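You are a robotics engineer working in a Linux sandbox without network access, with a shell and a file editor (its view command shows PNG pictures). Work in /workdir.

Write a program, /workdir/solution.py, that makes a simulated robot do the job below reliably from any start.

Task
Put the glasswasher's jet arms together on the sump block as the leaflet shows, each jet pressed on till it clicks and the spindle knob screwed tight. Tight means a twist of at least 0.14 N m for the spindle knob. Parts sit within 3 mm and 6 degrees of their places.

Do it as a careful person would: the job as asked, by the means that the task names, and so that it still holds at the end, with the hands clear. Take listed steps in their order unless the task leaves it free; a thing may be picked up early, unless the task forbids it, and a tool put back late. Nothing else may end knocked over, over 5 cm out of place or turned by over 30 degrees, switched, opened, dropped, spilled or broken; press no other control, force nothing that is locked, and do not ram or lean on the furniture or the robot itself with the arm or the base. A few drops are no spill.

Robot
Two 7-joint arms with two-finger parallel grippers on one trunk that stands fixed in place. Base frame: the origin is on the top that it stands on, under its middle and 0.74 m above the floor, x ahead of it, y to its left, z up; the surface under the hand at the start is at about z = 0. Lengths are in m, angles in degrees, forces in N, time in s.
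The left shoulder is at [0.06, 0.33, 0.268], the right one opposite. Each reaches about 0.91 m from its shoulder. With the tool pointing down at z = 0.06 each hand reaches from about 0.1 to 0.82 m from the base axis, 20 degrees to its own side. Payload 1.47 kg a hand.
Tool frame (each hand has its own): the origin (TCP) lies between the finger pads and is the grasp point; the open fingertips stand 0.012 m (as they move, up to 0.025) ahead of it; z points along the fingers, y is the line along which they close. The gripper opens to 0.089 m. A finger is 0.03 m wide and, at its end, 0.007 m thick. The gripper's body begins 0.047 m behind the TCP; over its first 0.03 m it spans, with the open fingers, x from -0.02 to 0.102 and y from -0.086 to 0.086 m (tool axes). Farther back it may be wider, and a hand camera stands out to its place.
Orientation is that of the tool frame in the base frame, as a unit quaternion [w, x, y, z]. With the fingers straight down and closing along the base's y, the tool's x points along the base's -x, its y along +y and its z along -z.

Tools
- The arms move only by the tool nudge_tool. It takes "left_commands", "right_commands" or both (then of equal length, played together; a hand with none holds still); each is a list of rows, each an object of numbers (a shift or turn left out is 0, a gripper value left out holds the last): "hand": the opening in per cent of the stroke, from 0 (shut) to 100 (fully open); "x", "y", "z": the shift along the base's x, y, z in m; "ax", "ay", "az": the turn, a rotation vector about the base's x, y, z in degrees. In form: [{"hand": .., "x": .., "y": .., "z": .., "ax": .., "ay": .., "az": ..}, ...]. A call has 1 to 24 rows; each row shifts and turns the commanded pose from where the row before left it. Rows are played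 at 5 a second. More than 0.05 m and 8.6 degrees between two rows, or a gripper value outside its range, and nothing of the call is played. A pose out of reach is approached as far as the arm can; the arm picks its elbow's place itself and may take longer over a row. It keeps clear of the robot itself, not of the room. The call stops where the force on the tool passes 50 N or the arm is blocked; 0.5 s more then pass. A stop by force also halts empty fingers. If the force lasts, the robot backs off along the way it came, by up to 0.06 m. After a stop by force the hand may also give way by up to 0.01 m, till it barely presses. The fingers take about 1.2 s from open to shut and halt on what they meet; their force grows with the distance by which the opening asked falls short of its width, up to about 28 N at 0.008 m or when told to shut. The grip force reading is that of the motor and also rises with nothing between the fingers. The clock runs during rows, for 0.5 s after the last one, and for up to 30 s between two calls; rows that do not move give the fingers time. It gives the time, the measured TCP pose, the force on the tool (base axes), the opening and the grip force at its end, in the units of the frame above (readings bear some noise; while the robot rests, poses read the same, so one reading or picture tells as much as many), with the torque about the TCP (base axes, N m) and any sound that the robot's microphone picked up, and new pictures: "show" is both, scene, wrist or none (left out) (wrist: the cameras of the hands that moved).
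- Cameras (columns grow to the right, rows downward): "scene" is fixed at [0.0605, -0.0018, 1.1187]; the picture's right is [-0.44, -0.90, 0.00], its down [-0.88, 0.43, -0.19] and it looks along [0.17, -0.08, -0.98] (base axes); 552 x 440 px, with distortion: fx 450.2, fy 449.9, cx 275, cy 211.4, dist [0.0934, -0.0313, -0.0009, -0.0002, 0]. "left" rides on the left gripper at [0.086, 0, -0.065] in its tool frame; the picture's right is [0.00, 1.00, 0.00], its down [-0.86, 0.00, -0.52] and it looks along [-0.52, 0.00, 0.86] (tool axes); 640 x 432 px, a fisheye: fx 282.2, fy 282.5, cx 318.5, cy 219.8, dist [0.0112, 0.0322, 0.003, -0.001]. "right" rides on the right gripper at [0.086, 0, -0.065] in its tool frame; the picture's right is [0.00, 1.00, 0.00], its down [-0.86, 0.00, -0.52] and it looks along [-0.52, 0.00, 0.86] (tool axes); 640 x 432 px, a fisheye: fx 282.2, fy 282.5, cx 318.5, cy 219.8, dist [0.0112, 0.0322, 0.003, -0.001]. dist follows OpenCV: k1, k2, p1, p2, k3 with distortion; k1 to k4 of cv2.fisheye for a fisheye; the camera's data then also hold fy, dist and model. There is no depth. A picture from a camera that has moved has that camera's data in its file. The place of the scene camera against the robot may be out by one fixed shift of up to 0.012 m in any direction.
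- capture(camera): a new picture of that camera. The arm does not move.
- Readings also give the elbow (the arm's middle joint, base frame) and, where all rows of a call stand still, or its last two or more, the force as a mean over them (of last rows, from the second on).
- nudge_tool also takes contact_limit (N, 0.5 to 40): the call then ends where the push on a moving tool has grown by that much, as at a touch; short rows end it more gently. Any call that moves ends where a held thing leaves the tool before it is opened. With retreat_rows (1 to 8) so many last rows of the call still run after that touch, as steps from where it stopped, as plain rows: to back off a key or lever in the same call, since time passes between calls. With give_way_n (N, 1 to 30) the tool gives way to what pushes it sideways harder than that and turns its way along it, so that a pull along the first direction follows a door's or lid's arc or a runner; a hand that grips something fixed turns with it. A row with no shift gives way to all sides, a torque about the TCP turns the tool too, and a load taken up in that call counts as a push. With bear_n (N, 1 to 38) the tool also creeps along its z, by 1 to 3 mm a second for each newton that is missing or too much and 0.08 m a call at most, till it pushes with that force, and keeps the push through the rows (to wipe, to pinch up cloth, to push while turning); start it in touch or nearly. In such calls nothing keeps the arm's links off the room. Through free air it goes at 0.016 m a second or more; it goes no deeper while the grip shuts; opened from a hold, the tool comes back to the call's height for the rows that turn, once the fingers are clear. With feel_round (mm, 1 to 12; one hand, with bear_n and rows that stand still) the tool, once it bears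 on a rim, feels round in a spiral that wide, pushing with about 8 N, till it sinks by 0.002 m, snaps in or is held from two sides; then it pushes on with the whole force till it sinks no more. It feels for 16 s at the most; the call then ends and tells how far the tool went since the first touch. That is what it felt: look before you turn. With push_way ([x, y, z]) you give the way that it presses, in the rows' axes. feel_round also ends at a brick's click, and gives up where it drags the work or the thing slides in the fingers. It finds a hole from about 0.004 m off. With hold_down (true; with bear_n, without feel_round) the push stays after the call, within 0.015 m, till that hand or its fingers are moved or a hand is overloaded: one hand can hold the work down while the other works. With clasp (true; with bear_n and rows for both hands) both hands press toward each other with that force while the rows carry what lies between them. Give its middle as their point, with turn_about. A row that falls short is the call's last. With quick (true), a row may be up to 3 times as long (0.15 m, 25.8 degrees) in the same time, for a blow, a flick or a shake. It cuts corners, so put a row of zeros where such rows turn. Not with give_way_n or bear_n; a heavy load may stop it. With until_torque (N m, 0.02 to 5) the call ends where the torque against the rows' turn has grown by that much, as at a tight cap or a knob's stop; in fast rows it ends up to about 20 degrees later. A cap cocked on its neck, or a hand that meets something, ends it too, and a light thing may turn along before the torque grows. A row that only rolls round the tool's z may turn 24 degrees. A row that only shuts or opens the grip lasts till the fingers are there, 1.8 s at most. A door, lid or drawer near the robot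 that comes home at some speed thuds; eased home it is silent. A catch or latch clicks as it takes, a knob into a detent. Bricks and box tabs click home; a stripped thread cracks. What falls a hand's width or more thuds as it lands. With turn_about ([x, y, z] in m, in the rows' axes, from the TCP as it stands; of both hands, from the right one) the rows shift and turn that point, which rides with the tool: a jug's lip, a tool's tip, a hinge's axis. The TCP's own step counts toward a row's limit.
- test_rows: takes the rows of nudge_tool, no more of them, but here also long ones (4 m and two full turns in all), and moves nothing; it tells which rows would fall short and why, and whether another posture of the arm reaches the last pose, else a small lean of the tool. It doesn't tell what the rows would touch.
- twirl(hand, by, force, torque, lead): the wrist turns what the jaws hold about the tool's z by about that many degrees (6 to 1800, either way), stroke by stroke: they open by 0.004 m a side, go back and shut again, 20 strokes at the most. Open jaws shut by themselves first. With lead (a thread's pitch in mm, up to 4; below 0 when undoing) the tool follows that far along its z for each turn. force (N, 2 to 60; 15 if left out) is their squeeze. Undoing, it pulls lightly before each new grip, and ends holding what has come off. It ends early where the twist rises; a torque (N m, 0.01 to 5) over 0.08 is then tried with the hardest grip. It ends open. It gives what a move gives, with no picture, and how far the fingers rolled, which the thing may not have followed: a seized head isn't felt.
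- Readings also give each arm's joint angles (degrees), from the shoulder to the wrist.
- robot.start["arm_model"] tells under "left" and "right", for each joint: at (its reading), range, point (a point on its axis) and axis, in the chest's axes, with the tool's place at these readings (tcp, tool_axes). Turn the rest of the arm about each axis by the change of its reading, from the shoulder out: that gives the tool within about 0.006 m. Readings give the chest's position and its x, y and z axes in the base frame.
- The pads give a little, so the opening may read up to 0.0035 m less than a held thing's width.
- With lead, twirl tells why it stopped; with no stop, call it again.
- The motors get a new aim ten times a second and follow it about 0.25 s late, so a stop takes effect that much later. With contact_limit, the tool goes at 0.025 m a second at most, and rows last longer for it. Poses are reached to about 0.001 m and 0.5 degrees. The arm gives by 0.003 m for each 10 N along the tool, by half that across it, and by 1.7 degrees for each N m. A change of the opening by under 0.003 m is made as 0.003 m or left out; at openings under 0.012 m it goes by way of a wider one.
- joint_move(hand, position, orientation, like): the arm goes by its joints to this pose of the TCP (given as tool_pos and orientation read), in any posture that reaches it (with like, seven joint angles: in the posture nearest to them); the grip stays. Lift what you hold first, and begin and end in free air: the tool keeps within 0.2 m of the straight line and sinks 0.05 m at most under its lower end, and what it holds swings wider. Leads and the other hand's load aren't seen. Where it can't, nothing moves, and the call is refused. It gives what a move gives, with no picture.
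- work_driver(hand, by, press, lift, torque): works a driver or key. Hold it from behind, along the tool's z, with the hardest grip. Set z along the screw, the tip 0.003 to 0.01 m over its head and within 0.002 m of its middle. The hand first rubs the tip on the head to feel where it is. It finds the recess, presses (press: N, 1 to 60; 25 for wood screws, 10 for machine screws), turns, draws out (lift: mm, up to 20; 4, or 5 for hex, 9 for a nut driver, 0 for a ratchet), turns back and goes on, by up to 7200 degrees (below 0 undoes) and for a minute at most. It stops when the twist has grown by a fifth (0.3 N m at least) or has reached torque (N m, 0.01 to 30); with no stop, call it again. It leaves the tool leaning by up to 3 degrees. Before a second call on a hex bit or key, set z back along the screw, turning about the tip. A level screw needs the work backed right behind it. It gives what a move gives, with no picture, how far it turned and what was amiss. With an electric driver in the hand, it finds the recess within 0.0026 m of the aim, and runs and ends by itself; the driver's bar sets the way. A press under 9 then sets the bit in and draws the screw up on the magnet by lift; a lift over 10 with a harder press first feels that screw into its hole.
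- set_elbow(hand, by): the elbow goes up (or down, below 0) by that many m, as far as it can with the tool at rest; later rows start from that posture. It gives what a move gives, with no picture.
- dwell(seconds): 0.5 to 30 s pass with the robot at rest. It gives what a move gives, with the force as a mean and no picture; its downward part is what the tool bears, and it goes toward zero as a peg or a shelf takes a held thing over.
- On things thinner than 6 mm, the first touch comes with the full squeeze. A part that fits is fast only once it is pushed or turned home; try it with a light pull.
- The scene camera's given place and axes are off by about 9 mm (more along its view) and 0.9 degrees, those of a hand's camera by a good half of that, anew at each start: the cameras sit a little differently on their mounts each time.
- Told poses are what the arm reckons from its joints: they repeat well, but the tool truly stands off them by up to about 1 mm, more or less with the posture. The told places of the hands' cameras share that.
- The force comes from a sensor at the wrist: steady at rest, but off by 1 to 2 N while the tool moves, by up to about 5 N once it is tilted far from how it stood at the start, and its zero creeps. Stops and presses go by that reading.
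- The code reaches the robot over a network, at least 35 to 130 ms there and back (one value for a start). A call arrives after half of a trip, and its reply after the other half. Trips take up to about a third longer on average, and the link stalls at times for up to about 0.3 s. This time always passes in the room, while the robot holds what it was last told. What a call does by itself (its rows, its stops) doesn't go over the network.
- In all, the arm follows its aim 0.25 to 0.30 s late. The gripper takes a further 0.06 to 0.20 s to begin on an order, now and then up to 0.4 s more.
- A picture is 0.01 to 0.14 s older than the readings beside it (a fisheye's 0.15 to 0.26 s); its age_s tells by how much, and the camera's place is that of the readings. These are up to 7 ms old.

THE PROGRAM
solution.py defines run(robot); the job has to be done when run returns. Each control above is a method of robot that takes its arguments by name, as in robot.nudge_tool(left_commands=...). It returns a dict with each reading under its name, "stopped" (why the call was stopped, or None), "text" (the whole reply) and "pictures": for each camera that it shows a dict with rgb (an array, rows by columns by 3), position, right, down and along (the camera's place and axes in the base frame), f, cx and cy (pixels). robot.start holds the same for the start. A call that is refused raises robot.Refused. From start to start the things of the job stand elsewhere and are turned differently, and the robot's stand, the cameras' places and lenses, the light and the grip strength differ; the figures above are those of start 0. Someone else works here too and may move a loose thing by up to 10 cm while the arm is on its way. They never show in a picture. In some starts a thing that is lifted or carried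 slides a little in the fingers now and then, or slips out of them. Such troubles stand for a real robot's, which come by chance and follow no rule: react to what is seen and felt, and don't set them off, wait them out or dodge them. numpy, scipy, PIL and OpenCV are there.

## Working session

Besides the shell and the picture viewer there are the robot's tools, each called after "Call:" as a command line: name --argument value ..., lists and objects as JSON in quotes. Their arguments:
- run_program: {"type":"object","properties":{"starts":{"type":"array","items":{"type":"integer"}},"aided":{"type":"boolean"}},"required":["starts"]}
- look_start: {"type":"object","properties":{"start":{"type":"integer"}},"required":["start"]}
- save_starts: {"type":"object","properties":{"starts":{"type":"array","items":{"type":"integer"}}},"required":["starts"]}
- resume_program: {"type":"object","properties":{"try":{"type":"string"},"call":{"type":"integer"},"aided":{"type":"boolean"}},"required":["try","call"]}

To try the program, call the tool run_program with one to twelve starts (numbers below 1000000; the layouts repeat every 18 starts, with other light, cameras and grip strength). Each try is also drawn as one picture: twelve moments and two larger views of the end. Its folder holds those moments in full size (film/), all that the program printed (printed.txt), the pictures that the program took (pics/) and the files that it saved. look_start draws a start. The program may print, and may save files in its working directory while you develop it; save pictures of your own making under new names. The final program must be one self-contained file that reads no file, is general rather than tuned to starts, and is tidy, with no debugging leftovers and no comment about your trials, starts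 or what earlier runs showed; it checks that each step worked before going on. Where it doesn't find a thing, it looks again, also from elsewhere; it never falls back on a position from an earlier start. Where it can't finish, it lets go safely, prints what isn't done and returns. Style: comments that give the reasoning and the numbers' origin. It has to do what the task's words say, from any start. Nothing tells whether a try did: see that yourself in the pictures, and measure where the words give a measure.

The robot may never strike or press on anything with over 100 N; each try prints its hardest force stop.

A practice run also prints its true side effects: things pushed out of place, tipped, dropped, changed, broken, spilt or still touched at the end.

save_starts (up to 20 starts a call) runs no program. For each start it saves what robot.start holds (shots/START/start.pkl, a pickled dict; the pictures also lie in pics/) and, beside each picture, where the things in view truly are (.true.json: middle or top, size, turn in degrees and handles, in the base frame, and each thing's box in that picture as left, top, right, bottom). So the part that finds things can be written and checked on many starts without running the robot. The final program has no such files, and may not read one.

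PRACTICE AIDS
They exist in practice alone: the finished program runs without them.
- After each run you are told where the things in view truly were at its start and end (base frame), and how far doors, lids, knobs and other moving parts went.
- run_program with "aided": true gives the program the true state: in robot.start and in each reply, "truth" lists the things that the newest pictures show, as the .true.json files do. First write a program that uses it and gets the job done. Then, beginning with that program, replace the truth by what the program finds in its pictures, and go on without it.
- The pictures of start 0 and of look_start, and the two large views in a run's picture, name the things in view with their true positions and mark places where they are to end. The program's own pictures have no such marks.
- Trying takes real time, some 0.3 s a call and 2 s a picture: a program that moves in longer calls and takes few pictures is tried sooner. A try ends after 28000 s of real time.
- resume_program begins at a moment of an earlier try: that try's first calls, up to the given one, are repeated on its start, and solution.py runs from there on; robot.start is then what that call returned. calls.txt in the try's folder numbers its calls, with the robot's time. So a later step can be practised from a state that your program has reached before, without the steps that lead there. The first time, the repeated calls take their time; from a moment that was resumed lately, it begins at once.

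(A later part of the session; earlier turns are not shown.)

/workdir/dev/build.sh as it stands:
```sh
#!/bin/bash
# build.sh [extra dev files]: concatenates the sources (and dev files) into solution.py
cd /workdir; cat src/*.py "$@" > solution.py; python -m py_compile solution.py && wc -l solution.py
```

View /tmp/m.png

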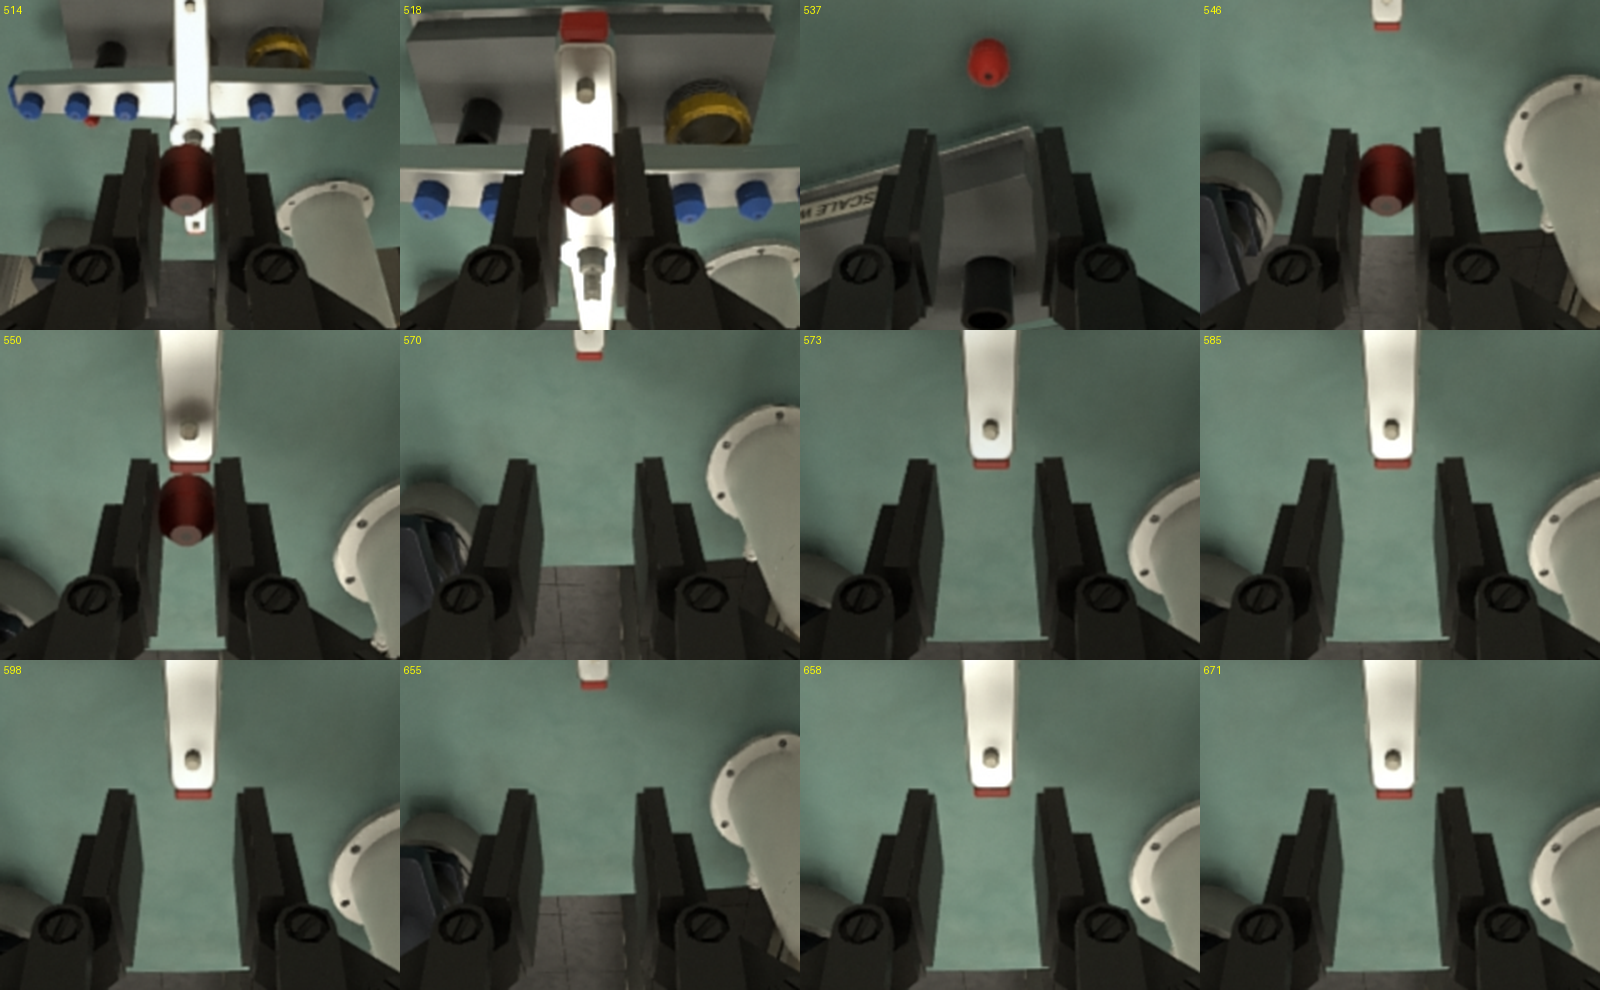

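```bash
cd /workdir && cat dev/wrap.py | head -70; cat dev/blob.py | head -40; dev/build.sh dev/wrap.py dev/wrap2.py
```

```text
# ---- development wrapper: logs calls, keeps pictures with their poses
import sys as _sys, pickle as _pickle, time as _time, traceback as _tb
class _Proxy:
    def __init__(s, robot):
        s._r = robot; s.start = robot.start; s.Refused = robot.Refused; s.n = 0; s.last = robot.start; s.shots = 0; s.truth = None
    def __getattr__(s, name):
        f = getattr(s._r, name)
        def call(**kw):
            s.n += 1
            h = kw.get('hand') or kw.get('camera') or ('left' if 'left_commands' in kw else 'right')
            short = {k: v for k, v in kw.items() if not k.endswith('commands') and k not in ('hand', 'orientation', 'camera', 'like')}
            if 'position' in short: short['position'] = np.round(short['position'], 3).tolist()
            rows = kw.get(h + '_commands')
            if rows is not None:
                tot = {k: round(sum(r.get(k, 0) for r in rows) * (1000 if len(k) == 1 else 1), 1) for k in ('x', 'y', 'z', 'ax', 'ay', 'az')}
                short['rows'] = '%d %s' % (len(rows), ' '.join('%s%+g' % kv for kv in tot.items() if kv[1])) + ''.join(' hand=%.0f' % r['hand'] for r in rows if 'hand' in r)
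            try: r = f(**kw)
            except s.Refused as e:
                print('  #%d %s %s %s REFUSED %s' % (s.n, name, h, short, e)); raise
            if name == 'capture':
                d = {k: v for k, v in s.last.items() if k not in ('pictures', 'arm_model')}; d['pictures'] = r['pictures']; d['truth'] = s.truth = r.get('truth')
                _pickle.dump(d, open('snap_%03d_%s.pkl' % (s.n, h), 'wb')); print('  #%d capture %s' % (s.n, h))
            elif name == 'test_rows':
                if 'fall short' in r['text']: print('  #%d test_rows %s %s: %s' % (s.n, h, short, r['text'][:300]))
            else:
                s.last = r
                extra = {k: v for k, v in r.items() if not k.startswith(('left_', 'right_', 'chest', 'left joints', 'right joints', 'stopped', 'head')) and k not in ('text', 'pictures', 'time_s', 'stopped', 'truth', 'taken')}
                print('  #%d %s %s %s -> %s F%s T%s w%.1f g%.0f t%.0f %s %s' % (s.n, name.split('_')[0], h[0], short, np.round(np.array(r[h + '_tool_pos']) * 1000, 1).tolist(), r[h + '_contact_force'], np.round(r[h + '_torque'], 2).tolist(), r[h + '_width'] * 1000, r[h + '_grasp_force'], r['time_s'], (r['stopped'] or '').split('; the commanded')[0].replace('the force on the tool changed by as much as was asked', 'TOUCH').replace('stopped in row', 'row').replace(' (left hand)', '').replace(' (right hand)', ''), extra or ''))
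                if VERBOSE and (name in ('twirl',) or 'feel_round' in kw or 'bear_n' in kw): print('     TEXT', [l for l in r['text'].split('\n') if not l.startswith(('head', 'left_', 'right_', 'chest', 'time_s', 'left joints', 'right joints'))])
            _sys.stdout.flush()
            return r
        return call
VERBOSE = False
_inner = run
def run(robot):
    np.set_printoptions(suppress=True, linewidth=200)
    out = _sys.stdout; _sys.stdout = open('log.txt', 'w'); t0 = _time.process_time()
    try: _inner(_Proxy(robot))
    except SystemError: pass
    except Exception:
        _tb.print_exc(file=_sys.stdout); print('CRASH', _tb.format_exc()[-250:], file=out)
    print('cpu %.0f' % (_time.process_time() - t0)); _sys.stdout.flush(); _sys.stdout = out


def _enc(t):
    if isinstance(t, Thing): return ('THING', getattr(t.kind, 'name', t.kind), t.pos, t.rot)
    if isinstance(t, (Round, JetArm)): return ('KIND', t.name)
    if isinstance(t, (list, tuple)): return type(t)(_enc(x) for x in t)
    if isinstance(t, dict): return {k: _enc(v) for k, v in t.items()}
    return t
def _dec(t):
    K = {k.name: k for k in ROUND_KINDS + (WASH_ARM, RINSE_ARM)}
    if isinstance(t, tuple) and len(t) == 4 and isinstance(t[0], str) and t[0] == 'THING': return Thing(K.get(t[1], t[1]), t[2], t[3])
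    if isinstance(t, tuple) and len(t) == 3 and isinstance(t[0], str): return Thing(K.get(t[0], t[0]), t[1], t[2])
    if isinstance(t, tuple) and len(t) == 2 and isinstance(t[0], str) and t[0] == 'KIND': return K[t[1]]
    if isinstance(t, (list, tuple)): return type(t)(_dec(x) for x in t)
    if isinstance(t, dict): return {k: _dec(v) for k, v in t.items()}
    return t
def save_state(job, tag):
    d = dict(job.__dict__); d.pop('robot', None); d['hands'] = [(h.mount, h.load) for h in job.hands]
    _pickle.dump(_enc(d), open('state_%s.pkl' % tag, 'wb')); print('STATE', tag, 'after call', job.hands[0].robot.n)
def load_state(job, blob):
    d = _dec(_pickle.loads(blob))
    for h, (m, l) in zip(job.hands, d.pop('hands')):
        h.mount, h.load = m, l; print('mount', h.side, np.round(m * ([1e3] * 3 + [57.3] * 3), 2))
    job.__dict__.update(d)
# blob.py RUN TAG: writes dev/_blob.py with that state and the arm model; prints the call to resume from
import sys,pickle,re
run,tag=sys.argv[1:3]; s=int(re.search(r'start(\d+)',run)[1])
st=pickle.load(open(f'/workdir/shots/{s%18}/start.pkl','rb'))
open('/workdir/dev/_blob.py','w').write('BLOB = %r\nARM_MODEL = %r\n'%(open(f'/workdir/runs/{run}/state_{tag}.pkl','rb').read(),st['arm_model']))
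log=open(f'/workdir/runs/{run}/log.txt').read(); t=float(re.search(r'STATE %s after call \d+ time ([\d.]+)'%tag,log)[1])
calls=[c.split() for c in open(f'/workdir/runs/{run}/calls.txt').read().strip().split('\n')]
print('resume at',[c for c in calls if abs(float(c[1])-t)<0.35])
2377 solution.py
```

Call:
run_program --starts '[158,151]' --aided true

```text
start 158: the program ran to its end; ended at 1158 s after 831 calls; force stops 0; side effects: none; picture: runs/057_start158/film.png
truly, at the start (base frame, m): filter middle [0.364, -0.46, 0.025], turned -147.0 degrees; overflow pipe middle [0.421, -0.168, 0.026], turned 153.0 degrees; slip ring middle [0.296, 0.141, 0.005], turned 54.0 degrees; slip ring middle [0.294, -0.022, 0.005], turned -89.0 degrees; wash arm middle [0.476, 0.311, 0.014], turned 114.0 degrees; spacer middle [0.252, -0.35, 0.011], turned -120.0 degrees; rinse arm middle [0.205, 0.278, 0.011], turned -85.0 degrees; blue jet middle [0.122, -0.146, 0.009], turned -5.0 degrees; blue jet middle [0.409, 0.001, 0.009], turned 179.0 degrees; blue jet middle [0.427, -0.262, 0.009], turned 17.0 degrees; blue jet middle [0.412, 0.148, 0.009], turned 78.0 degrees; blue jet middle [0.212, -0.255, 0.009], turned 72.0 degrees; blue jet middle [0.442, 0.069, 0.009], turned 67.0 degrees; red jet middle [0.287, -0.544, 0.009], turned -62.0 degrees; red jet middle [0.231, -0.063, 0.009], turned 99.0 degrees; spindle knob middle [0.39, -0.323, 0.008], turned 33.0 degrees
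truly, at the end (base frame, m): filter middle [0.325, -0.236, 0.033], turned -67.0 degrees; overflow pipe middle [0.326, -0.1, 0.034], turned 73.0 degrees; slip ring middle [0.325, -0.168, 0.136], turned 3.0 degrees; wash arm middle [0.325, -0.168, 0.089], turned 90.0 degrees; spacer middle [0.325, -0.167, 0.106], turned -97.0 degrees; rinse arm middle [0.325, -0.168, 0.128], turned -1.0 degrees; blue jet middle [0.325, -0.288, 0.104], turned 17.0 degrees; blue jet middle [0.325, -0.216, 0.104], turned -130.0 degrees; blue jet middle [0.325, -0.12, 0.104], turned 82.0 degrees; blue jet middle [0.324, -0.084, 0.104], turned 19.0 degrees; blue jet middle [0.324, -0.048, 0.104], turned -80.0 degrees; blue jet middle [0.325, -0.252, 0.104], turned 107.0 degrees; red jet middle [0.225, -0.167, 0.14], turned -19.0 degrees; red jet middle [0.425, -0.169, 0.14], turned -63.0 degrees; spindle knob middle [0.325, -0.168, 0.149], turned 127.0 degrees

start 151: the program ran to its end; ended at 1035 s after 782 calls; force stops 0; side effects: none; picture: runs/057_start151/film.png
truly, at the start (base frame, m): filter middle [0.352, -0.478, 0.025], turned -101.0 degrees; overflow pipe middle [0.18, -0.236, 0.026], turned -118.0 degrees; slip ring middle [0.495, 0.308, 0.005], turned 54.0 degrees; slip ring middle [0.122, -0.137, 0.005], turned -172.0 degrees; wash arm middle [0.409, 0.28, 0.014], turned -82.0 degrees; spacer middle [0.379, -0.353, 0.011], turned 44.0 degrees; rinse arm middle [0.314, 0.28, 0.011], turned -83.0 degrees; blue jet middle [0.11, 0.125, 0.009], turned 131.0 degrees; blue jet middle [0.172, 0.121, 0.009], turned 129.0 degrees; blue jet middle [0.214, -0.023, 0.009], turned 75.0 degrees; blue jet middle [0.089, -0.046, 0.009], turned -125.0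 degrees; blue jet middle [0.265, -0.014, 0.009], turned 66.0 degrees; blue jet middle [0.38, 0.072, 0.009], turned 155.0 degrees; red jet middle [0.188, -0.088, 0.009], turned 41.0 degrees; red jet middle [0.422, -0.209, 0.009], turned -31.0 degrees; spindle knob middle [0.444, -0.281, 0.008], turned 3.0 degrees
truly, at the end (base frame, m): filter middle [0.324, -0.235, 0.033], turned -12.0 degrees; overflow pipe middle [0.325, -0.1, 0.034], turned -78.0 degrees; slip ring middle [0.325, -0.167, 0.136], turned 165.0 degrees; wash arm middle [0.325, -0.168, 0.089], turned -89.0 degrees; spacer middle [0.325, -0.167, 0.106], turned 77.0 degrees; rinse arm middle [0.324, -0.167, 0.128], turned -1.0 degrees; blue jet middle [0.326, -0.288, 0.104], turned 162.0 degrees; blue jet middle [0.324, -0.12, 0.104], turned 139.0 degrees; blue jet middle [0.326, -0.252, 0.104], turned 105.0 degrees; blue jet middle [0.324, -0.048, 0.104], turned -4.0 degrees; blue jet middle [0.325, -0.216, 0.104], turned -24.0 degrees; blue jet middle [0.324, -0.084, 0.104], turned 107.0 degrees; red jet middle [0.224, -0.166, 0.14], turned -32.0 degrees; red jet middle [0.424, -0.169, 0.14], turned -58.0 degrees; spindle knob middle [0.325, -0.168, 0.149], turned 49.0 degrees
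```

```bash
cd /workdir && cat > dev/peek.py <<'E'
import numpy as np
def show(r, tag):
    print(tag, 't', r['time_s'], 'pos', r['right_tool_pos'], 'q', r['right_orientation'], 'F', r['right_contact_force'], 'T', r['right_torque'], 'w', r['right_width'], r['right_grasp_force'], r.get('heard'), r['stopped'])
def run(robot):
    show(robot.start, 'start')
    for cam in ('right', 'scene'):
        c = robot.capture(camera=cam)
        print([{k: v for k, v in t.items() if k not in ('box', 'size')} for t in c['truth'] if 'red' in str(t) or 'rinse' in str(t)])
E
cp dev/peek.py solution.py; grep -n -A32 'STEP.*red' runs/057_start158/log.txt | grep -v FIT | tail -5; W=200 ; grep -n 'STATE\|STEP' runs/057_start158/log.txt | tail -12
```

```text
967-  #712 nudge r {'rows': '1 '} -> [209.8, -168.4, 181.8] F[0.6, 0.2, 0.2] T[-0.01, 0.08, -0.02] w15.9 g28 t871  
968-  #713 capture right
973-  #714 nudge r {'rows': '1 x+12.2 y+0.3 z-4'} -> [222.6, -168.2, 177.6] F[0.5, 0.2, 0.2] T[-0.01, 0.07, -0.03] w15.9 g28 t872  
974-  #715 nudge r {'rows': '1 z-11'} -> [222.3, -168.4, 166.6] F[0.4, 0.1, -0.1] T[0.0, 0.07, -0.01] w15.9 g27 t873  
975-  #716 nudge r {'rows': '1 '} -> [222.4, -168.2, 167.0] F[0.5, 0.3, 0.1] T[-0.02, 0.07, -0.02] w15.9 g28 t874  
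768:STATE 11 after call 553 time 692.7
769:STEP 12 red jet 0.1
898:STEP 12 red jet 0.1
942:STATE 12 after call 694 time 853.7
943:STEP 13 red jet -0.1
987:STATE 13 after call 727 time 886.1
988:STEP 14 slip ring 0
1018:STATE 14 after call 751 time 916.8
1019:STEP 15 spindle knob 0
1089:STATE 15 after call 789 time 1106.8
1090:STEP square wash arm
1114:STEP square rinse arm
```

Call:
resume_program --try "056_start158" --call 508 --aided true

```text
start 158: the program ran to its end; ended at 602 s after 2 calls; force stops 0; side effects: sa red1 is still touched; picture: runs/058_start158/film.png
truly, at the start (base frame, m): filter middle [0.364, -0.46, 0.025], turned -147.0 degrees; overflow pipe middle [0.421, -0.168, 0.026], turned 153.0 degrees; slip ring middle [0.296, 0.141, 0.005], turned 54.0 degrees; slip ring middle [0.294, -0.022, 0.005], turned -89.0 degrees; wash arm middle [0.476, 0.311, 0.014], turned 114.0 degrees; spacer middle [0.252, -0.35, 0.011], turned -120.0 degrees; rinse arm middle [0.205, 0.278, 0.011], turned -85.0 degrees; blue jet middle [0.122, -0.146, 0.009], turned -5.0 degrees; blue jet middle [0.409, 0.001, 0.009], turned 179.0 degrees; blue jet middle [0.427, -0.262, 0.009], turned 17.0 degrees; blue jet middle [0.412, 0.148, 0.009], turned 78.0 degrees; blue jet middle [0.212, -0.255, 0.009], turned 72.0 degrees; blue jet middle [0.442, 0.069, 0.009], turned 67.0 degrees; red jet middle [0.287, -0.544, 0.009], turned -62.0 degrees; red jet middle [0.231, -0.063, 0.009], turned 99.0 degrees; spindle knob middle [0.39, -0.323, 0.008], turned 33.0 degrees
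truly, at the end (base frame, m): filter middle [0.325, -0.235, 0.033], turned -67.0 degrees; overflow pipe middle [0.325, -0.1, 0.034], turned 73.0 degrees; slip ring middle [0.296, 0.141, 0.005], turned 54.0 degrees; slip ring middle [0.325, -0.167, 0.071], turned -135.0 degrees; wash arm middle [0.325, -0.168, 0.089], turned 88.0 degrees; spacer middle [0.325, -0.167, 0.106], turned -90.0 degrees; rinse arm middle [0.325, -0.168, 0.129], turned -1.0 degrees; blue jet middle [0.321, -0.288, 0.104], turned 15.0 degrees; blue jet middle [0.323, -0.216, 0.104], turned -126.0 degrees; blue jet middle [0.326, -0.12, 0.104], turned 81.0 degrees; blue jet middle [0.327, -0.084, 0.104], turned 17.0 degrees; blue jet middle [0.328, -0.048, 0.104], turned -79.0 degrees; blue jet middle [0.322, -0.252, 0.104], turned 105.0 degrees; red jet middle [0.423, -0.17, 0.15], turned -23.0 degrees; red jet middle [0.219, -0.165, 0.138], turned -63.0 degrees; spindle knob middle [0.39, -0.323, 0.008], turned 33.0 degrees
start t 601.9 pos [0.2169, -0.1649, 0.156] q [-0.001, 0.998, -0.004, 0.063] F [0.6, 0.4, 1.4] T [-0.03, 0.07, -0.02] w 0.0156 28.0 None stopped in row 10 (right hand): the force on the tool changed by as much as was asked; the commanded pose now lies on the row's line, as far along as the tool got
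[{'name': 'rinse arm', 'centre': [0.325, -0.168, 0.129], 'yaw': -1.0, 'tilt': 5, 'foot_top_z': [0.107, 0.15]}, {'name': 'red jet', 'centre': [0.423, -0.17, 0.15], 'yaw': -23.0, 'tilt': 5, 'foot_top_z': [0.14, 0.159]}, {'name': 'red jet', 'centre': [0.219, -0.165, 0.138], 'yaw': -63.0, 'tilt': 7, 'foot_top_z': [0.128, 0.148]}]
[{'name': 'rinse arm', 'centre': [0.325, -0.168, 0.129], 'yaw': -1.0, 'tilt': 5, 'foot_top_z': [0.107, 0.15]}, {'name': 'red jet', 'centre': [0.423, -0.17, 0.15], 'yaw': -23.0, 'tilt': 5, 'foot_top_z': [0.14, 0.159]}, {'name': 'red jet', 'centre': [0.219, -0.165, 0.138], 'yaw': -63.0, 'tilt': 7, 'foot_top_z': [0.128, 0.148]}]
```

Call:
resume_program --try "056_start158" --call 514 --aided true

```text
start 158: the program ran to its end; ended at 607 s after 2 calls; force stops 0; side effects: sa red1 is still touched; picture: runs/059_start158/film.png
truly, at the start (base frame, m): filter middle [0.364, -0.46, 0.025], turned -147.0 degrees; overflow pipe middle [0.421, -0.168, 0.026], turned 153.0 degrees; slip ring middle [0.296, 0.141, 0.005], turned 54.0 degrees; slip ring middle [0.294, -0.022, 0.005], turned -89.0 degrees; wash arm middle [0.476, 0.311, 0.014], turned 114.0 degrees; spacer middle [0.252, -0.35, 0.011], turned -120.0 degrees; rinse arm middle [0.205, 0.278, 0.011], turned -85.0 degrees; blue jet middle [0.122, -0.146, 0.009], turned -5.0 degrees; blue jet middle [0.409, 0.001, 0.009], turned 179.0 degrees; blue jet middle [0.427, -0.262, 0.009], turned 17.0 degrees; blue jet middle [0.412, 0.148, 0.009], turned 78.0 degrees; blue jet middle [0.212, -0.255, 0.009], turned 72.0 degrees; blue jet middle [0.442, 0.069, 0.009], turned 67.0 degrees; red jet middle [0.287, -0.544, 0.009], turned -62.0 degrees; red jet middle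 [0.231, -0.063, 0.009], turned 99.0 degrees; spindle knob middle [0.39, -0.323, 0.008], turned 33.0 degrees
truly, at the end (base frame, m): filter middle [0.325, -0.235, 0.033], turned -67.0 degrees; overflow pipe middle [0.325, -0.1, 0.034], turned 73.0 degrees; slip ring middle [0.296, 0.141, 0.005], turned 54.0 degrees; wash arm middle [0.325, -0.168, 0.088], turned 88.0 degrees; spacer middle [0.326, -0.167, 0.106], turned -90.0 degrees; rinse arm middle [0.324, -0.167, 0.129], turned -1.0 degrees; blue jet middle [0.322, -0.288, 0.103], turned 15.0 degrees; blue jet middle [0.324, -0.216, 0.104], turned -126.0 degrees; blue jet middle [0.326, -0.12, 0.104], turned 81.0 degrees; blue jet middle [0.327, -0.084, 0.104], turned 17.0 degrees; blue jet middle [0.328, -0.048, 0.104], turned -79.0 degrees; blue jet middle [0.323, -0.252, 0.104], turned 105.0 degrees; red jet middle [0.422, -0.169, 0.156], turned -23.0 degrees; red jet middle [0.217, -0.166, 0.131], turned -69.0 degrees; spindle knob middle [0.39, -0.323, 0.008], turned 33.0 degrees; sump block middle [0.325, -0.167, 0.078], turned -90.0 degrees
start t 607.0 pos [0.2148, -0.1656, 0.1482] q [-0.006, 0.998, -0.004, 0.068] F [-3.6, 0.3, 19.9] T [-0.06, 0.02, -0.03] w 0.0156 28.0 None None
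[{'name': 'rinse arm', 'centre': [0.324, -0.167, 0.129], 'yaw': -1.0, 'tilt': 8, 'foot_top_z': [0.101, 0.157]}, {'name': 'red jet', 'centre': [0.422, -0.169, 0.156], 'yaw': -23.0, 'tilt': 8, 'foot_top_z': [0.146, 0.166]}, {'name': 'red jet', 'centre': [0.217, -0.166, 0.131], 'yaw': -69.0, 'tilt': 23, 'foot_top_z': [0.119, 0.143]}]
[{'name': 'rinse arm', 'centre': [0.324, -0.167, 0.129], 'yaw': -1.0, 'tilt': 8, 'foot_top_z': [0.101, 0.157]}, {'name': 'red jet', 'centre': [0.422, -0.169, 0.156], 'yaw': -23.0, 'tilt': 8, 'foot_top_z': [0.146, 0.166]}, {'name': 'red jet', 'centre': [0.217, -0.166, 0.131], 'yaw': -69.0, 'tilt': 24, 'foot_top_z': [0.119, 0.143]}]
```

```bash
cd /workdir && dev/build.sh >/dev/null; cat dev/wrap2.py; cat dev/st.py; cat runs/056_start158/pics/550_right.json; sed -n 943,987p runs/057_start158/log.txt | cut -c1-190 | grep -v 'nudge.*hand=' | sed -n 12,45p
```

```text
# ---- development hooks: log every fit, keep the state after each step
_fit_thing = fit_thing
def fit_thing(views, thing, spread, search=(), axes=np.eye(3), edges=edges_of):
    new, worth = _fit_thing(views, thing, spread, search, axes, edges)
    who = _sys._getframe(1).f_code.co_name
    if who not in ('<listcomp>', 'find_block', 'find_jet_arm'):
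        extra = ''
        if who == 'check_load' and search: who = 'rival'
        if 0:
            fr, w2 = _fit_thing(views, thing, (0.003, 0.0004, 0.003, 0, 4, spread[5]), (), axes, edges)
            v = views[0]; l = fr.seen_from(v.tool_pos, v.tool_rot)
            extra = 'free %s tilt %.1f w%.2f' % ((l.pos * 1e3).round(1), Rotation.from_matrix(thing.rot.T @ fr.rot).as_rotvec(degrees=True)[1], w2)
        print('FIT %s %s d%s r%s at %s yaw %.1f worth %.2f %s' % (who, getattr(thing.kind, 'name', thing.kind), (((new.pos - thing.pos) @ axes) * 1e3).round(1), Rotation.from_matrix(thing.rot.T @ new.rot).as_rotvec(degrees=True).round(1), (new.pos * 1e3).round(1), new.yaw, worth, extra))
    return new, worth
_calibrate = calibrate
def calibrate(views):
    m = _calibrate(views); print('CAL', np.round(m * ([1e3] * 3 + [57.3] * 3), 2)); return m
def _save(job, tag):
    sc = job.scene; ix = lambda s: STEPS.index(s)
    d = {k: v for k, v in sc.__dict__.items() if k not in ('hands', 'done', 'turned', 'fixed', 'parked', 'barred', 'clicked')}
    d['fixed'] = sc.fixed.astype(np.float32); d['done'] = [ix(s) for s in sc.done]; d['turned'] = {ix(s): v for s, v in sc.turned.items()}; d['hands'] = [(h.mount, h.load) for h in job.hands]
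    _pickle.dump(_enc(d), open('state_%s.pkl' % tag, 'wb')); print('STATE', tag, 'after call', job.hands[0].robot.n, 'time', job.hands[0].robot.last['time_s'])
    for h in job.hands:
        if tag == 'sv': print('mount', h.side, np.round(h.mount * ([1e3] * 3 + [57.3] * 3), 3))
def _load(job, blob):
    d = _dec(_pickle.loads(blob)); sc = job.scene
    for h, (m, l) in zip(job.hands, d.pop('hands')):
        h.mount, h.load = m, l; print('mount', h.side, np.round(m * ([1e3] * 3 + [57.3] * 3), 3))
    sc.done = [STEPS[i] for i in d.pop('done')]; sc.turned = {STEPS[i]: v for i, v in d.pop('turned').items()}; d['fixed'] = d['fixed'].astype(float)
    sc.__dict__.update(d); f = sc.fixed[sc.fixed[:, 3] == 0]; sc.fixed = np.vstack([fixtures(job.hands, (f[:, 0].max(), f[:, 1].min(), f[:, 1].max())), surface(sc.leaflet)]); sc.parked = {h: parking(h, sc.fixed) for h in job.hands}; sc.clicked = [s for s in sc.done if s.arm]; sc.yaws = sc.yaws or [sc.block.yaw]
def _hook(name, after=None, before=None):
    f = getattr(Job, name)
    def g(self, *a, **k):
        if before: before(self, *a)
        r = f(self, *a, **k)
        if after: after(self, *a)
        return r
    g.__name__ = name; setattr(Job, name, g)
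def _surveyed(job):
    sc = job.scene
    print('SURVEY', '; '.join('%s %s%s' % (getattr(t.kind, 'name', t.kind), (t.pos[:2] * 1e3).round().astype(int), '' if isinstance(t.kind, Round) and t.rot[2, 2] > .9 else ' %.0f' % t.yaw) for t in [sc.block, sc.leaflet] + sc.loose), 'MISSING', [k.name for k in sc.missing()])
    if not hasattr(job, '_sv'): job._sv = 1; _save(job, 'sv')
    if globals().get('STOP_AT') == 'sv': raise SystemError('stop')
def _stepped(job, step):
    _save(job, str(STEPS.index(step)))
    if globals().get('STOP_AT') == STEPS.index(step): raise SystemError('stop')
_hook('survey', _surveyed)
_hook('fit', _stepped, lambda job, step: print('STEP', STEPS.index(step), step.kind.name, step.x))
_hook('square', None, lambda job, step: print('STEP square', step.kind.name))
_hook('set_down', lambda job, hand, *a: print('LEFT AT', job.scene.loose[-1].pos.round(3), round(job.scene.loose[-1].tilt)), lambda job, hand, lean, *a: print('SETDOWN', hand.load.kind.name, lean))
_hook('tamp', None, lambda job, step: print('TAMP'))
_hook('pick', None, lambda job, part, way: print('PICK', part.kind.name, way.hand.side, part.pos.round(3), 'tilt %.0f yaw %.0f lean %.0f' % (part.tilt, yaw_of(way.rot), lean_of(way.rot))))
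_init = Job.__init__
def _init2(self, robot):
    if 'BLOB' in globals(): robot.start.setdefault('arm_model', ARM_MODEL)
    _init(self, robot)
    if 'BLOB' in globals(): _load(self, BLOB); self._sv = 1
Job.__init__ = _init2
VERBOSE = True
exec(open('/workdir/dev/lib.py').read())
src=open('/workdir/dev/wrap.py').read(); import pickle as _pickle
exec(src[src.index('def _enc'):src.index('def save_state')])
class R: pass
def scene_of(run,tag='sv'):
    s=int(re.search(r'start(\d+)',run)[1]); r=R(); r.start=pickle.load(open(f'/workdir/shots/{s%18}/start.pkl','rb'))
    job=Job(r); d=_dec(pickle.load(open(f'/workdir/runs/{run}/state_{tag}.pkl','rb'))); sc=job.scene
    for h,(m,l) in zip(job.hands,d.pop('hands')): h.mount,h.load=m,l
    sc.done=[STEPS[i] for i in d.pop('done')]; sc.turned={STEPS[i]:v for i,v in d.pop('turned').items()}; d['fixed']=d['fixed'].astype(float); sc.__dict__.update(d); f=sc.fixed[sc.fixed[:,3]==0]; sc.fixed=np.vstack([fixtures(job.hands,(f[:,0].max(),f[:,1].min(),f[:,1].max())),surface(sc.leaflet)]); sc.parked={h:parking(h,sc.fixed) for h in job.hands}
    return job,s
np.set_printoptions(suppress=True,linewidth=200)
def after(run,pat,k=0):
    L=open(run+'/log.txt').read().split('\n'); i=[j for j,l in enumerate(L) if re.match(pat,l)][k]
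    j=next(j for j in range(i,len(L)) if L[j].startswith('SURVEY'))
    return [int(x.split()[0][1:]) for x in L[i:j] if ' capture ' in x]
{"position": [0.2888, -0.1657, 0.256], "right": [-0.0074, -1.0, -0.002], "down": [-0.9141, 0.006, 0.4054], "along": [-0.4054, 0.0048, -0.9141], "f": 282.2, "cx": 318.5, "cy": 219.8, "fy": 282.5, "dist": [0.0112, 0.0322, 0.003, -0.001], "model": "fisheye", "age_s": 0.198}  #702 nudge r {'rows': '2 x-1.2 y-0.5 z-47.9'} -> [179.5, 28.4, 47.2] F[0.3, 0.1, 0.1] T[-0.01, 0.04, -0.01] w26.8 g0 t861  
  #703 nudge r {'contact_limit': 5, 'rows': '1 z-20.1'} -> [179.3, 28.3, 27.5] F[0.5, 0.2, 0.1] T[-0.01, 0.07, -0.01] w26.8 g0 t862  
  #705 nudge r {'rows': '7 z+262.7'} -> [179.0, 28.6, 290.2] F[0.6, 0.5, -0.3] T[-0.04, 0.07, -0.01] w15.9 g29 t866  
  #706 joint r {'position': [0.204, -0.169, 0.29]} -> [203.3, -169.8, 289.4] F[0.6, 0.4, 0.1] T[-0.03, 0.08, -0.02] w15.9 g28 t868  
  #708 nudge r {'rows': '1 '} -> [203.4, -169.3, 289.7] F[0.4, 0.3, 0.1] T[-0.02, 0.06, -0.02] w15.9 g28 t869  
  #709 capture right
FIT check_load red jet d[ 0.  -0.1  0. ] r[0. 0. 0.] at [ 206.8 -169.2  262.5] yaw -179.0 worth 0.64 
FIT rival red jet d[ 0.2 -0.1 -0.3] r[0. 0. 0.] at [ 206.6 -169.2  262.2] yaw -179.0 worth 0.63 
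FIT measure_block block d[-0.2 -0.5  0. ] r[ 0.   0.  -1.2] at [ 324.8 -168.     0. ] yaw -91.3 worth 0.57 
FIT measure_arm rinse arm d[-0.2 -0.3  0. ] r[ 0.   0.  -0.4] at [ 324.8 -167.9  117. ] yaw 0.5 worth 0.60 
  #711 nudge r {'rows': '3 x+6.2 y+0.5 z-108 ax-0.1 az+0.1'} -> [209.9, -168.4, 182.0] F[0.6, 0.2, 0.2] T[-0.01, 0.08, -0.02] w15.9 g28 t870  
  #712 nudge r {'rows': '1 '} -> [209.8, -168.4, 181.8] F[0.6, 0.2, 0.2] T[-0.01, 0.08, -0.02] w15.9 g28 t871  
  #713 capture right
FIT check_load red jet d[-0.  0.  0.] r[0. 0. 0.] at [ 213.2 -168.3  154.6] yaw -179.0 worth 0.63 
FIT rival red jet d[ 0.4  0.  -0.6] r[0. 0. 0.] at [ 212.8 -168.3  154. ] yaw -179.0 worth 0.63 
FIT measure_arm rinse arm d[-0.  -0.5  0. ] r[0.  0.  0.1] at [ 325. -168.  117.] yaw 0.6 worth 0.68 
FIT find_nipple rinse arm d[-0.3  0.8  0. ] r[0. 0. 0.] at [ 325.2 -167.2  117. ] yaw 0.6 worth 0.61 
  #714 nudge r {'rows': '1 x+12.2 y+0.3 z-4'} -> [222.6, -168.2, 177.6] F[0.5, 0.2, 0.2] T[-0.01, 0.07, -0.03] w15.9 g28 t872  
  #715 nudge r {'rows': '1 z-11'} -> [222.3, -168.4, 166.6] F[0.4, 0.1, -0.1] T[0.0, 0.07, -0.01] w15.9 g27 t873  
  #716 nudge r {'rows': '1 '} -> [222.4, -168.2, 167.0] F[0.5, 0.3, 0.1] T[-0.02, 0.07, -0.02] w15.9 g28 t874  
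  #717 nudge r {'contact_limit': 3, 'rows': '15 z-21.5'} -> [221.6, -167.8, 155.4] F[0.3, 0.3, 0.5] T[-0.02, 0.07, -0.02] w15.9 g28 t877 row 10: TOUCH 
  #718 nudge r {'rows': '1 x-0.6 y-0.8 z-3'} -> [221.6, -168.6, 153.2] F[0.6, 0.4, 0.5] T[-0.03, 0.07, -0.02] w15.9 g28 t878  
  #719 nudge r {'rows': '1 x-0.3 y-0.3 z-3'} -> [221.8, -168.3, 150.8] F[0.2, 0.4, 2.7] T[-0.03, 0.06, -0.02] w15.9 g28 t878  
  #720 nudge r {'rows': '1 x-0.2 y-0.2 z-3'} -> [221.2, -168.7, 149.6] F[0.6, 0.3, 4.9] T[-0.02, 0.05, -0.02] w15.9 g28 t879  
  #721 nudge r {'rows': '1 x-0.6 y-0.7 z-3'} -> [221.5, -168.3, 148.5] F[-0.1, 0.3, 8.0] T[-0.02, 0.04, -0.02] w15.9 g28 t880  
  #722 nudge r {'rows': '1 x-0.6 y-0.7 z-3'} -> [221.4, -168.3, 147.3] F[-1.0, 0.3, 11.1] T[-0.02, 0.06, -0.02] w15.9 g28 t881  
  #723 nudge r {'rows': '1 x-0.6 y-0.7 z-3'} -> [221.6, -168.4, 145.9] F[1.0, 0.6, 13.3] T[-0.07, -0.02, 0.0] w15.9 g28 t882  {'heard': 'snap'}
  #724 nudge r {'rows': '1 x+2.8 y+3.4 z+10.5'} -> [221.7, -167.9, 149.0] F[1.3, -0.1, 2.2] T[-0.01, 0.12, -0.04] w15.9 g28 t883  
  #726 nudge r {'rows': '2 x-7.7 y-0.1 z+60'} -> [214.2, -168.1, 208.5] F[0.6, 0.4, 0.1] T[-0.03, 0.07, -0.02] w26.8 g0 t885  
  #727 nudge r {'rows': '3 x-10.7 y-0.1 z+82.1'} -> [203.3, -168.0, 290.4] F[0.5, 0.2, 0.0] T[0.0, 0.06, -0.02] w26.8 g0 t886  
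STATE 13 after call 727 time 886.1
```

```bash
cd /workdir && cat src/b_kit.py src/e_shapes.py
```

```text
# ----------------------------------------------------------------------------------- the kit
# Sizes were measured in calibrated hand-camera pictures. A part's place is the middle of its foot.

@dataclass(frozen=True)
class Round:
    """A turned part."""
    name: str
    count: int
    colour: str
    profile: tuple      # (radius, height) in mm, from the foot up
    bore: float         # radius of the hole in its top
    grip: float         # height of the fingertips over its foot when it is held
    tilts: tuple = (90,)    # how else it can come to rest after a fall

    @property
    def radius(self):
        return max(radius for radius, _ in self.profile) / 1000

    @property
    def height(self):
        return self.profile[-1][1] / 1000


@dataclass(frozen=True)
class JetArm:
    """A tapered bar with a round hub, nipples on top and a coloured cap on each end."""
    name: str
    count: int
    colour: str
    radius: float       # of the hub
    height: float
    reach: float        # from the hub's middle to the cap
    half_widths: tuple  # at the hub and at the cap
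    nipples: tuple      # their distances from the hub's middle, on either side
    nipple_radius: float
    play: float         # the degrees by which it can rock on the spindle
    grip: float
    tilts: tuple        # after a fall it may lie on its side, or askew on its nipples
    bore: float = 0.0065

    @property
    def profile(self):
        """Its cross-section, given like that of a turned part."""
        return 1000 * np.array([(self.radius, 0), (self.radius, self.height),
                                (self.nipple_radius, self.height + NIPPLE_HEIGHT)])

    def width_at(self, x):
        return 2 * np.interp(x, (self.radius, self.reach), self.half_widths)


PIPE = Round("overflow pipe", 1, "black", ((11.9, 0.7), (11.9, 51.7)), 0.0088, 0.033)
FILTER = Round("filter", 1, "yellow", ((22.4, 0.7), (22.4, 38), (24.8, 38), (24.8, 49.5)), 0.0195, 0.032,
               (86, 180))
RING = Round("slip ring", 2, "white", ((17, 0.3), (17, 8.6)), 0.0065, 0.001)
SPACER = Round("spacer", 1, "green", ((12.9, 0.3), (12.9, 21.5)), 0.0064, 0.004)
KNOB = Round("spindle knob", 1, "black", ((7.7, 0.2), (7.7, 5.2), (14.3, 5.2), (14.3, 14.8)), 0.0042,
             0.002, (90, 180))
BLUE_JET = Round("blue jet", 6, "blue", ((8.85, 0.4), (8.85, 11.6), (4, 17.1)), 0.0014, 0.002,
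                 (90, 133, 180))
RED_JET = Round("red jet", 2, "red", ((7.75, 0.3), (7.75, 10.5), (4, 17.1)), 0.0014, 0.002,
                (90, 122, 180))
WASH_ARM = JetArm("wash arm", 1, "blue", 0.0219, 0.0198, 0.134, (0.0175, 0.0131),
                  (0.048, 0.084, 0.120), 0.0039, 3.8, 0.003, (90, 159))
RINSE_ARM = JetArm("rinse arm", 1, "red", 0.0159, 0.0138, 0.113, (0.0116, 0.0081),
                   (0.100,), 0.0029, 7.3, 0.002, (90, 142))
ROUND_KINDS = (FILTER, BLUE_JET, RED_JET, SPACER, RING, PIPE, KNOB)

NIPPLE_HEIGHT = 0.0061
CAP_LENGTH = 0.007

# The sump block: its origin is on the bench under the spindle, its x points to the filter's well.
BLOCK_HALF = (0.105, 0.055)
BLOCK_TOP = 0.031
PLATE_RIM, PLATE_TOP = 0.006, 0.005     # its base plate stands out all round
WELL_FLOOR = 0.008
WELLS = {PIPE: (-0.068, 0.0127), FILTER: (0.068, 0.0235)}     # place along x, radius
BOSS_TOP = 0.066
SPINDLE_TOP = 0.156
THREAD_START = 0.1485   # the knob's foot drops this far before it has to be turned
SPINDLE = Round("spindle", 1, "grey", ((6, 0), (6, 156)), 0, 0)
SPINDLE_PROFILE = ((21.4, 31), (19.1, 66), (5.9, 66), (5.9, 139), (4, 139), (4, 154), (3, 156))

FLANGE = Round("foot of an arm's base", 2, "white", ((70, 0), (70, 8)), 0, 0)

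# The leaflet leans back from its front foot.
LEAFLET_WIDTH, LEAFLET_DEPTH, LEAFLET_HEIGHT = 0.42, 0.193, 0.265


@dataclass(eq=False)
class Thing:
    """Something at a known place, with its axes in the base frame."""
    kind: object
    pos: np.ndarray
    rot: np.ndarray

    @property
    def yaw(self):
        """The way its x points; for a turned part that has fallen over, the way its top points."""
        return bearing(self.rot[:, 0]) if isinstance(self.kind, JetArm) else yaw_of(self.rot)

    @property
    def tilt(self):
        return math.degrees(math.acos(np.clip(self.rot[2, 2], -1, 1)))

    @property
    def middle(self):
        return self.carry(self.kind.height / 2 * UP)

    @property
    def fallen(self):
        return self.tilt > 45

    def carry(self, points):
        """From its own frame into the base frame."""
        return self.pos + points @ self.rot.T

    def local(self, points):
        return (points - self.pos) @ self.rot

    def seen_from(self, pos, rot):
        """The same thing in the frame that has this place and these axes."""
        return Thing(self.kind, (self.pos - pos) @ rot, rot.T @ self.rot)

    def bounds(self):
        """The corners of the box round it, in its own frame."""
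        kind = self.kind
        if isinstance(kind, Round):
            corner = vec(kind.radius, kind.radius, kind.height)
        elif isinstance(kind, JetArm):
            corner = vec(kind.reach + CAP_LENGTH, kind.half_widths[0], kind.height)
        else:
            corner = vec(BLOCK_HALF, BLOCK_TOP)
        return corner * (-1, -1, 0), corner


def standing(kind, pos, yaw=0.0):
    return Thing(kind, np.array(pos, float), turn("z", yaw))


def resting(kind, pos, yaw, tilt):
    """A part at rest with its foot over `pos`, so far tilted toward `yaw`, or an arm to the right of it."""
    sine, cosine = math.sin(math.radians(tilt)), math.cos(math.radians(tilt))
    foot = max(radius * sine - z * cosine for radius, z in kind.profile) / 1000 if tilt else 0
    axis = "x" if isinstance(kind, JetArm) else "y"
    return Thing(kind, vec(pos[:2], foot), turn("z", yaw) @ turn(axis, tilt))


def settled(part):
    """How a part comes to rest when it is let go just over the bench."""
    tilt = min((0, *part.kind.tilts), key=lambda tilt: abs(tilt - part.tilt))
    return resting(part.kind, part.pos, part.yaw, tilt)


# ------------------------------------------------------------------------ what things look like

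def unobscured(edges, eye, solid):
    """The edges from which the way to the eye does not run through `solid(x, y, z)`."""
    way = edges[:, :1] + np.linspace(0.001, 0.06, 40)[:, None] * unit(eye - edges[:, :1])
    return edges[~solid(*np.moveaxis(way, -1, 0)).any(1)]


def turned_edges(profile, bore, eye):
    """The edges of a turned part that show from `eye`, both in the part's own frame."""
    radii, heights = np.array(profile, float).T / 1000
    edges = [arc(radius, z) for radius, z in zip(radii, heights)]
    if bore > 0.003:
        edges += [arc(bore, heights[-1], count=20), arc(bore, heights[0], count=20)]
    for r0, z0, r1, z1 in zip(radii, heights, radii[1:], heights[1:]):
        if z1 > z0:
            # The line of sight grazes a cone's flank this far round from the eye's side.
            cosine = (r0 + (r1 - r0) * (eye[2] - z0) / (z1 - z0)) / max(apart(eye, (0, 0)), 1e-6)
            for side in (-1, 1) if abs(cosine) < 1 else ():
                way = heading(bearing(eye) + side * math.degrees(math.acos(cosine)))
                flank = line(r0 * way + z0 * UP, r1 * way + z1 * UP, 3 + int((z1 - z0) / 0.003))
                edges.append(flank[1:-1])

    def solid(x, y, z):
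        return ((z > heights[0]) & (z < heights[-1]) & (np.hypot(x, y) > bore)
                & (np.hypot(x, y) < np.interp(z, heights, radii) - 1e-4))

    return unobscured(join(*edges), eye, solid)


def arm_edges(kind):
    """The outline of a jet arm's top face, with its bore and the tops of its nipples."""
    z, (inner, outer) = kind.height, kind.half_widths
    root = math.sqrt(kind.radius ** 2 - inner ** 2)
    bulge = math.degrees(math.acos(inner / kind.radius)) - 8
    edges = [arc(kind.bore, z, count=24)]
    for a in (-1, 1):
        edges.append(arc(kind.radius, z, 90 * a - bulge, 2 * bulge, 8))
        edges.append(line(vec(a * kind.reach, -0.6 * outer, z), vec(a * kind.reach, 0.6 * outer, z), 5))
        edges += [line(vec(a * root, b * inner, z), vec(a * kind.reach, b * outer, z), 24)[1:-1]
                  for b in (-1, 1)]
        edges += [arc(kind.nipple_radius, z + NIPPLE_HEIGHT, count=10) + vec(a * x, 0, 0)
                  for x in kind.nipples]
    return join(*edges)


def peg_edges(kind, x, eye):
    """The edges of the nipple that stands so far along an arm."""
    profile = [(1000 * kind.nipple_radius, 1000 * z) for z in (kind.height, kind.height + NIPPLE_HEIGHT)]
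    return turned_edges(profile, 0, eye - vec(x, 0, 0)) + vec(x, 0, 0)


def nipple_edges(arm, x, view):
    """One nipple and the stretch of the arm's outline next to it."""
    outline = arm_edges(arm.kind)
    outline = outline[(np.abs(outline[:, 0, 0] - x) < 0.025) & (outline[:, 0, 2] < arm.kind.height + 0.001)]
    return join(outline, peg_edges(arm.kind, x, arm.local(view.pos)))


def fallen_arm_edges(kind, eye):
    """The outlines of both faces and the nipples, as far as they show from `eye`."""
    top = arm_edges(kind)
    top = top[top[:, 0, 2] < kind.height + 0.001]
    nipples = [peg_edges(kind, side * x, eye)[::3] for x in kind.nipples for side in (1, -1)]

    def solid(x, y, z):
        bar = (np.abs(y) < kind.width_at(np.abs(x)) / 2 - 5e-4) & (np.abs(x) < kind.reach)
        return (z > 0) & (z < kind.height) & (bar | (np.hypot(x, y) < kind.radius - 1e-4))

    return unobscured(join(top, top * (1, 1, 0), *nipples), eye, solid)


def block_edges():
    corners = [vec(a * BLOCK_HALF[0], b * BLOCK_HALF[1], BLOCK_TOP)
               for a, b in ((1, 1), (-1, 1), (-1, -1), (1, -1))]
    sides = [line(a, b, 26)[1:-1] for a, b in zip(corners, corners[1:] + corners[:1])]
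    return join(*sides, *(arc(radius, BLOCK_TOP) + vec(x, 0, 0) for x, radius in WELLS.values()))


def spindle_edges(block, view):
    """The spindle's thread and the shoulder under it."""
    edges = turned_edges(((5.9, 124),) + SPINDLE_PROFILE[3:], 0, block.local(view.pos))
    return edges[edges[:, 0, 2] > 0.125]


def edges_of(thing, view):
    eye = thing.local(view.pos)
    if isinstance(thing.kind, Round):
        return turned_edges(thing.kind.profile, thing.kind.bore, eye)
    if isinstance(thing.kind, JetArm):
        return fallen_arm_edges(thing.kind, eye) if thing.fallen else arm_edges(thing.kind)
    return join(block_edges(), turned_edges(SPINDLE_PROFILE, 0, eye))


def fit_thing(views, thing, spread, search=(), axes=np.eye(3), edges=edges_of):
    """Moves a thing's model till it fits the pictures; gives the thing so moved and the fit's worth,
    which is the share of its edges in sight that were found.

    `spread` holds the expected error of its shift along `axes` (m) and of its turn about them
    (degrees), 0 where it is fixed. `search` lists (index, range, step) to be tried as well.
    """
    spread = np.array(spread, float)
    free = spread > 0
    own = {view: edges(thing, view) for view in views}

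    def moved(values):
        change = np.zeros(6)
        change[free] = values
        spin = Rotation.from_rotvec(axes @ change[3:], degrees=True).as_matrix()
        return Thing(thing.kind, thing.pos + axes @ change[:3], spin @ thing.rot)

    def model(view, values):
        return moved(values).carry(own[view])

    values, found, shown = fit_edges(views, model, np.zeros(free.sum()), spread[free])
    if search:
        grids = np.meshgrid(*(np.arange(-span, span + step / 2, step) for _, span, step in search))
        guesses = np.zeros((grids[0].size, 6))
        for (index, _, _), grid in zip(search, grids):
            guesses[:, index] = grid.ravel()
        rival = fit_edges(views, model, best_guess(views, model, guesses[:, free]), spread[free])
        # Among many guesses one may fit by chance, so it has to be clearly better.
        if rival[1] > found + 0.1 * shown:
            values, found, shown = rival[0], rival[1], max(shown, rival[2])
    return moved(values), found / max(shown, 10)


def ramp(value, low, high):
    return np.clip((value - low) / (high - low), 0, 1)


def colour_maps(view):
    """For each colour, how much each pixel is of it (0 to 1).

    Colours are taken as log ratios to the bench's green in the same picture, which cancels
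    exposure and colour cast. Against the bench, grey things come out 0.3 less green than red.
    """
    if view.colours is None:
        logs = np.log(view.rgb + 6)
        ahead = view.pos + view.rot[:, 2] * view.pos[2]
        spots = np.mgrid[-0.25:0.25:0.01, -0.25:0.25:0.01, 0:1].reshape(3, -1).T + ahead * (1, 1, 0)
        samples = view.sample(view.project(spots[view.sees(spots)]), logs)
        greenness = samples[:, 1] - samples[:, 0]
        bench = np.median(samples[greenness > np.percentile(greenness, 85) - 0.12], 0)
        red, green, blue = np.moveaxis(logs - bench, -1, 0)
        over_red, over_blue = green - red, green - blue
        grey = ramp(-over_red, 0.10, 0.20) * ramp(-over_red, -0.75, -0.55) * ramp(
            -np.abs(over_blue), -0.40, -0.25)
        mat = ramp(-np.abs(over_red), -0.20, -0.12) * ramp(-np.abs(over_blue), -0.22, -0.14)
        lit = (mat * ramp(green, -1.0, -0.75)).astype(np.float32)
        # Black plastic is glossy and mirrors the green, so it is told by being darker than the
        # bench right around it.
        shade = green - cv2.blur(lit * green, (61, 61)) / (cv2.blur(lit, (61, 61)) + 0.02)
        dull = ramp(-np.abs(over_red + 0.1), -0.45, -0.30) * ramp(-np.abs(over_blue), -0.35, -0.22)
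        view.colours = {
            "bench": lit,
            "grey": grey,
            "blue": ramp(-over_blue, 0.22, 0.42),
            "red": ramp(-over_red, 0.70, 1.00) * ramp(-over_blue, -0.75, -0.50),
            "yellow": ramp(over_blue, 0.45, 0.75) * ramp(-over_red, 0.20, 0.35),
            "green": ramp(over_blue, 0.18, 0.32) * ramp(over_red, 0.10, 0.25),
            "white": grey * ramp(green, 0.10, 0.30),
            "black": np.maximum(dull * ramp(-shade, 0.40, 0.60), grey * ramp(-shade, 0.15, 0.30))}
    return view.colours
```

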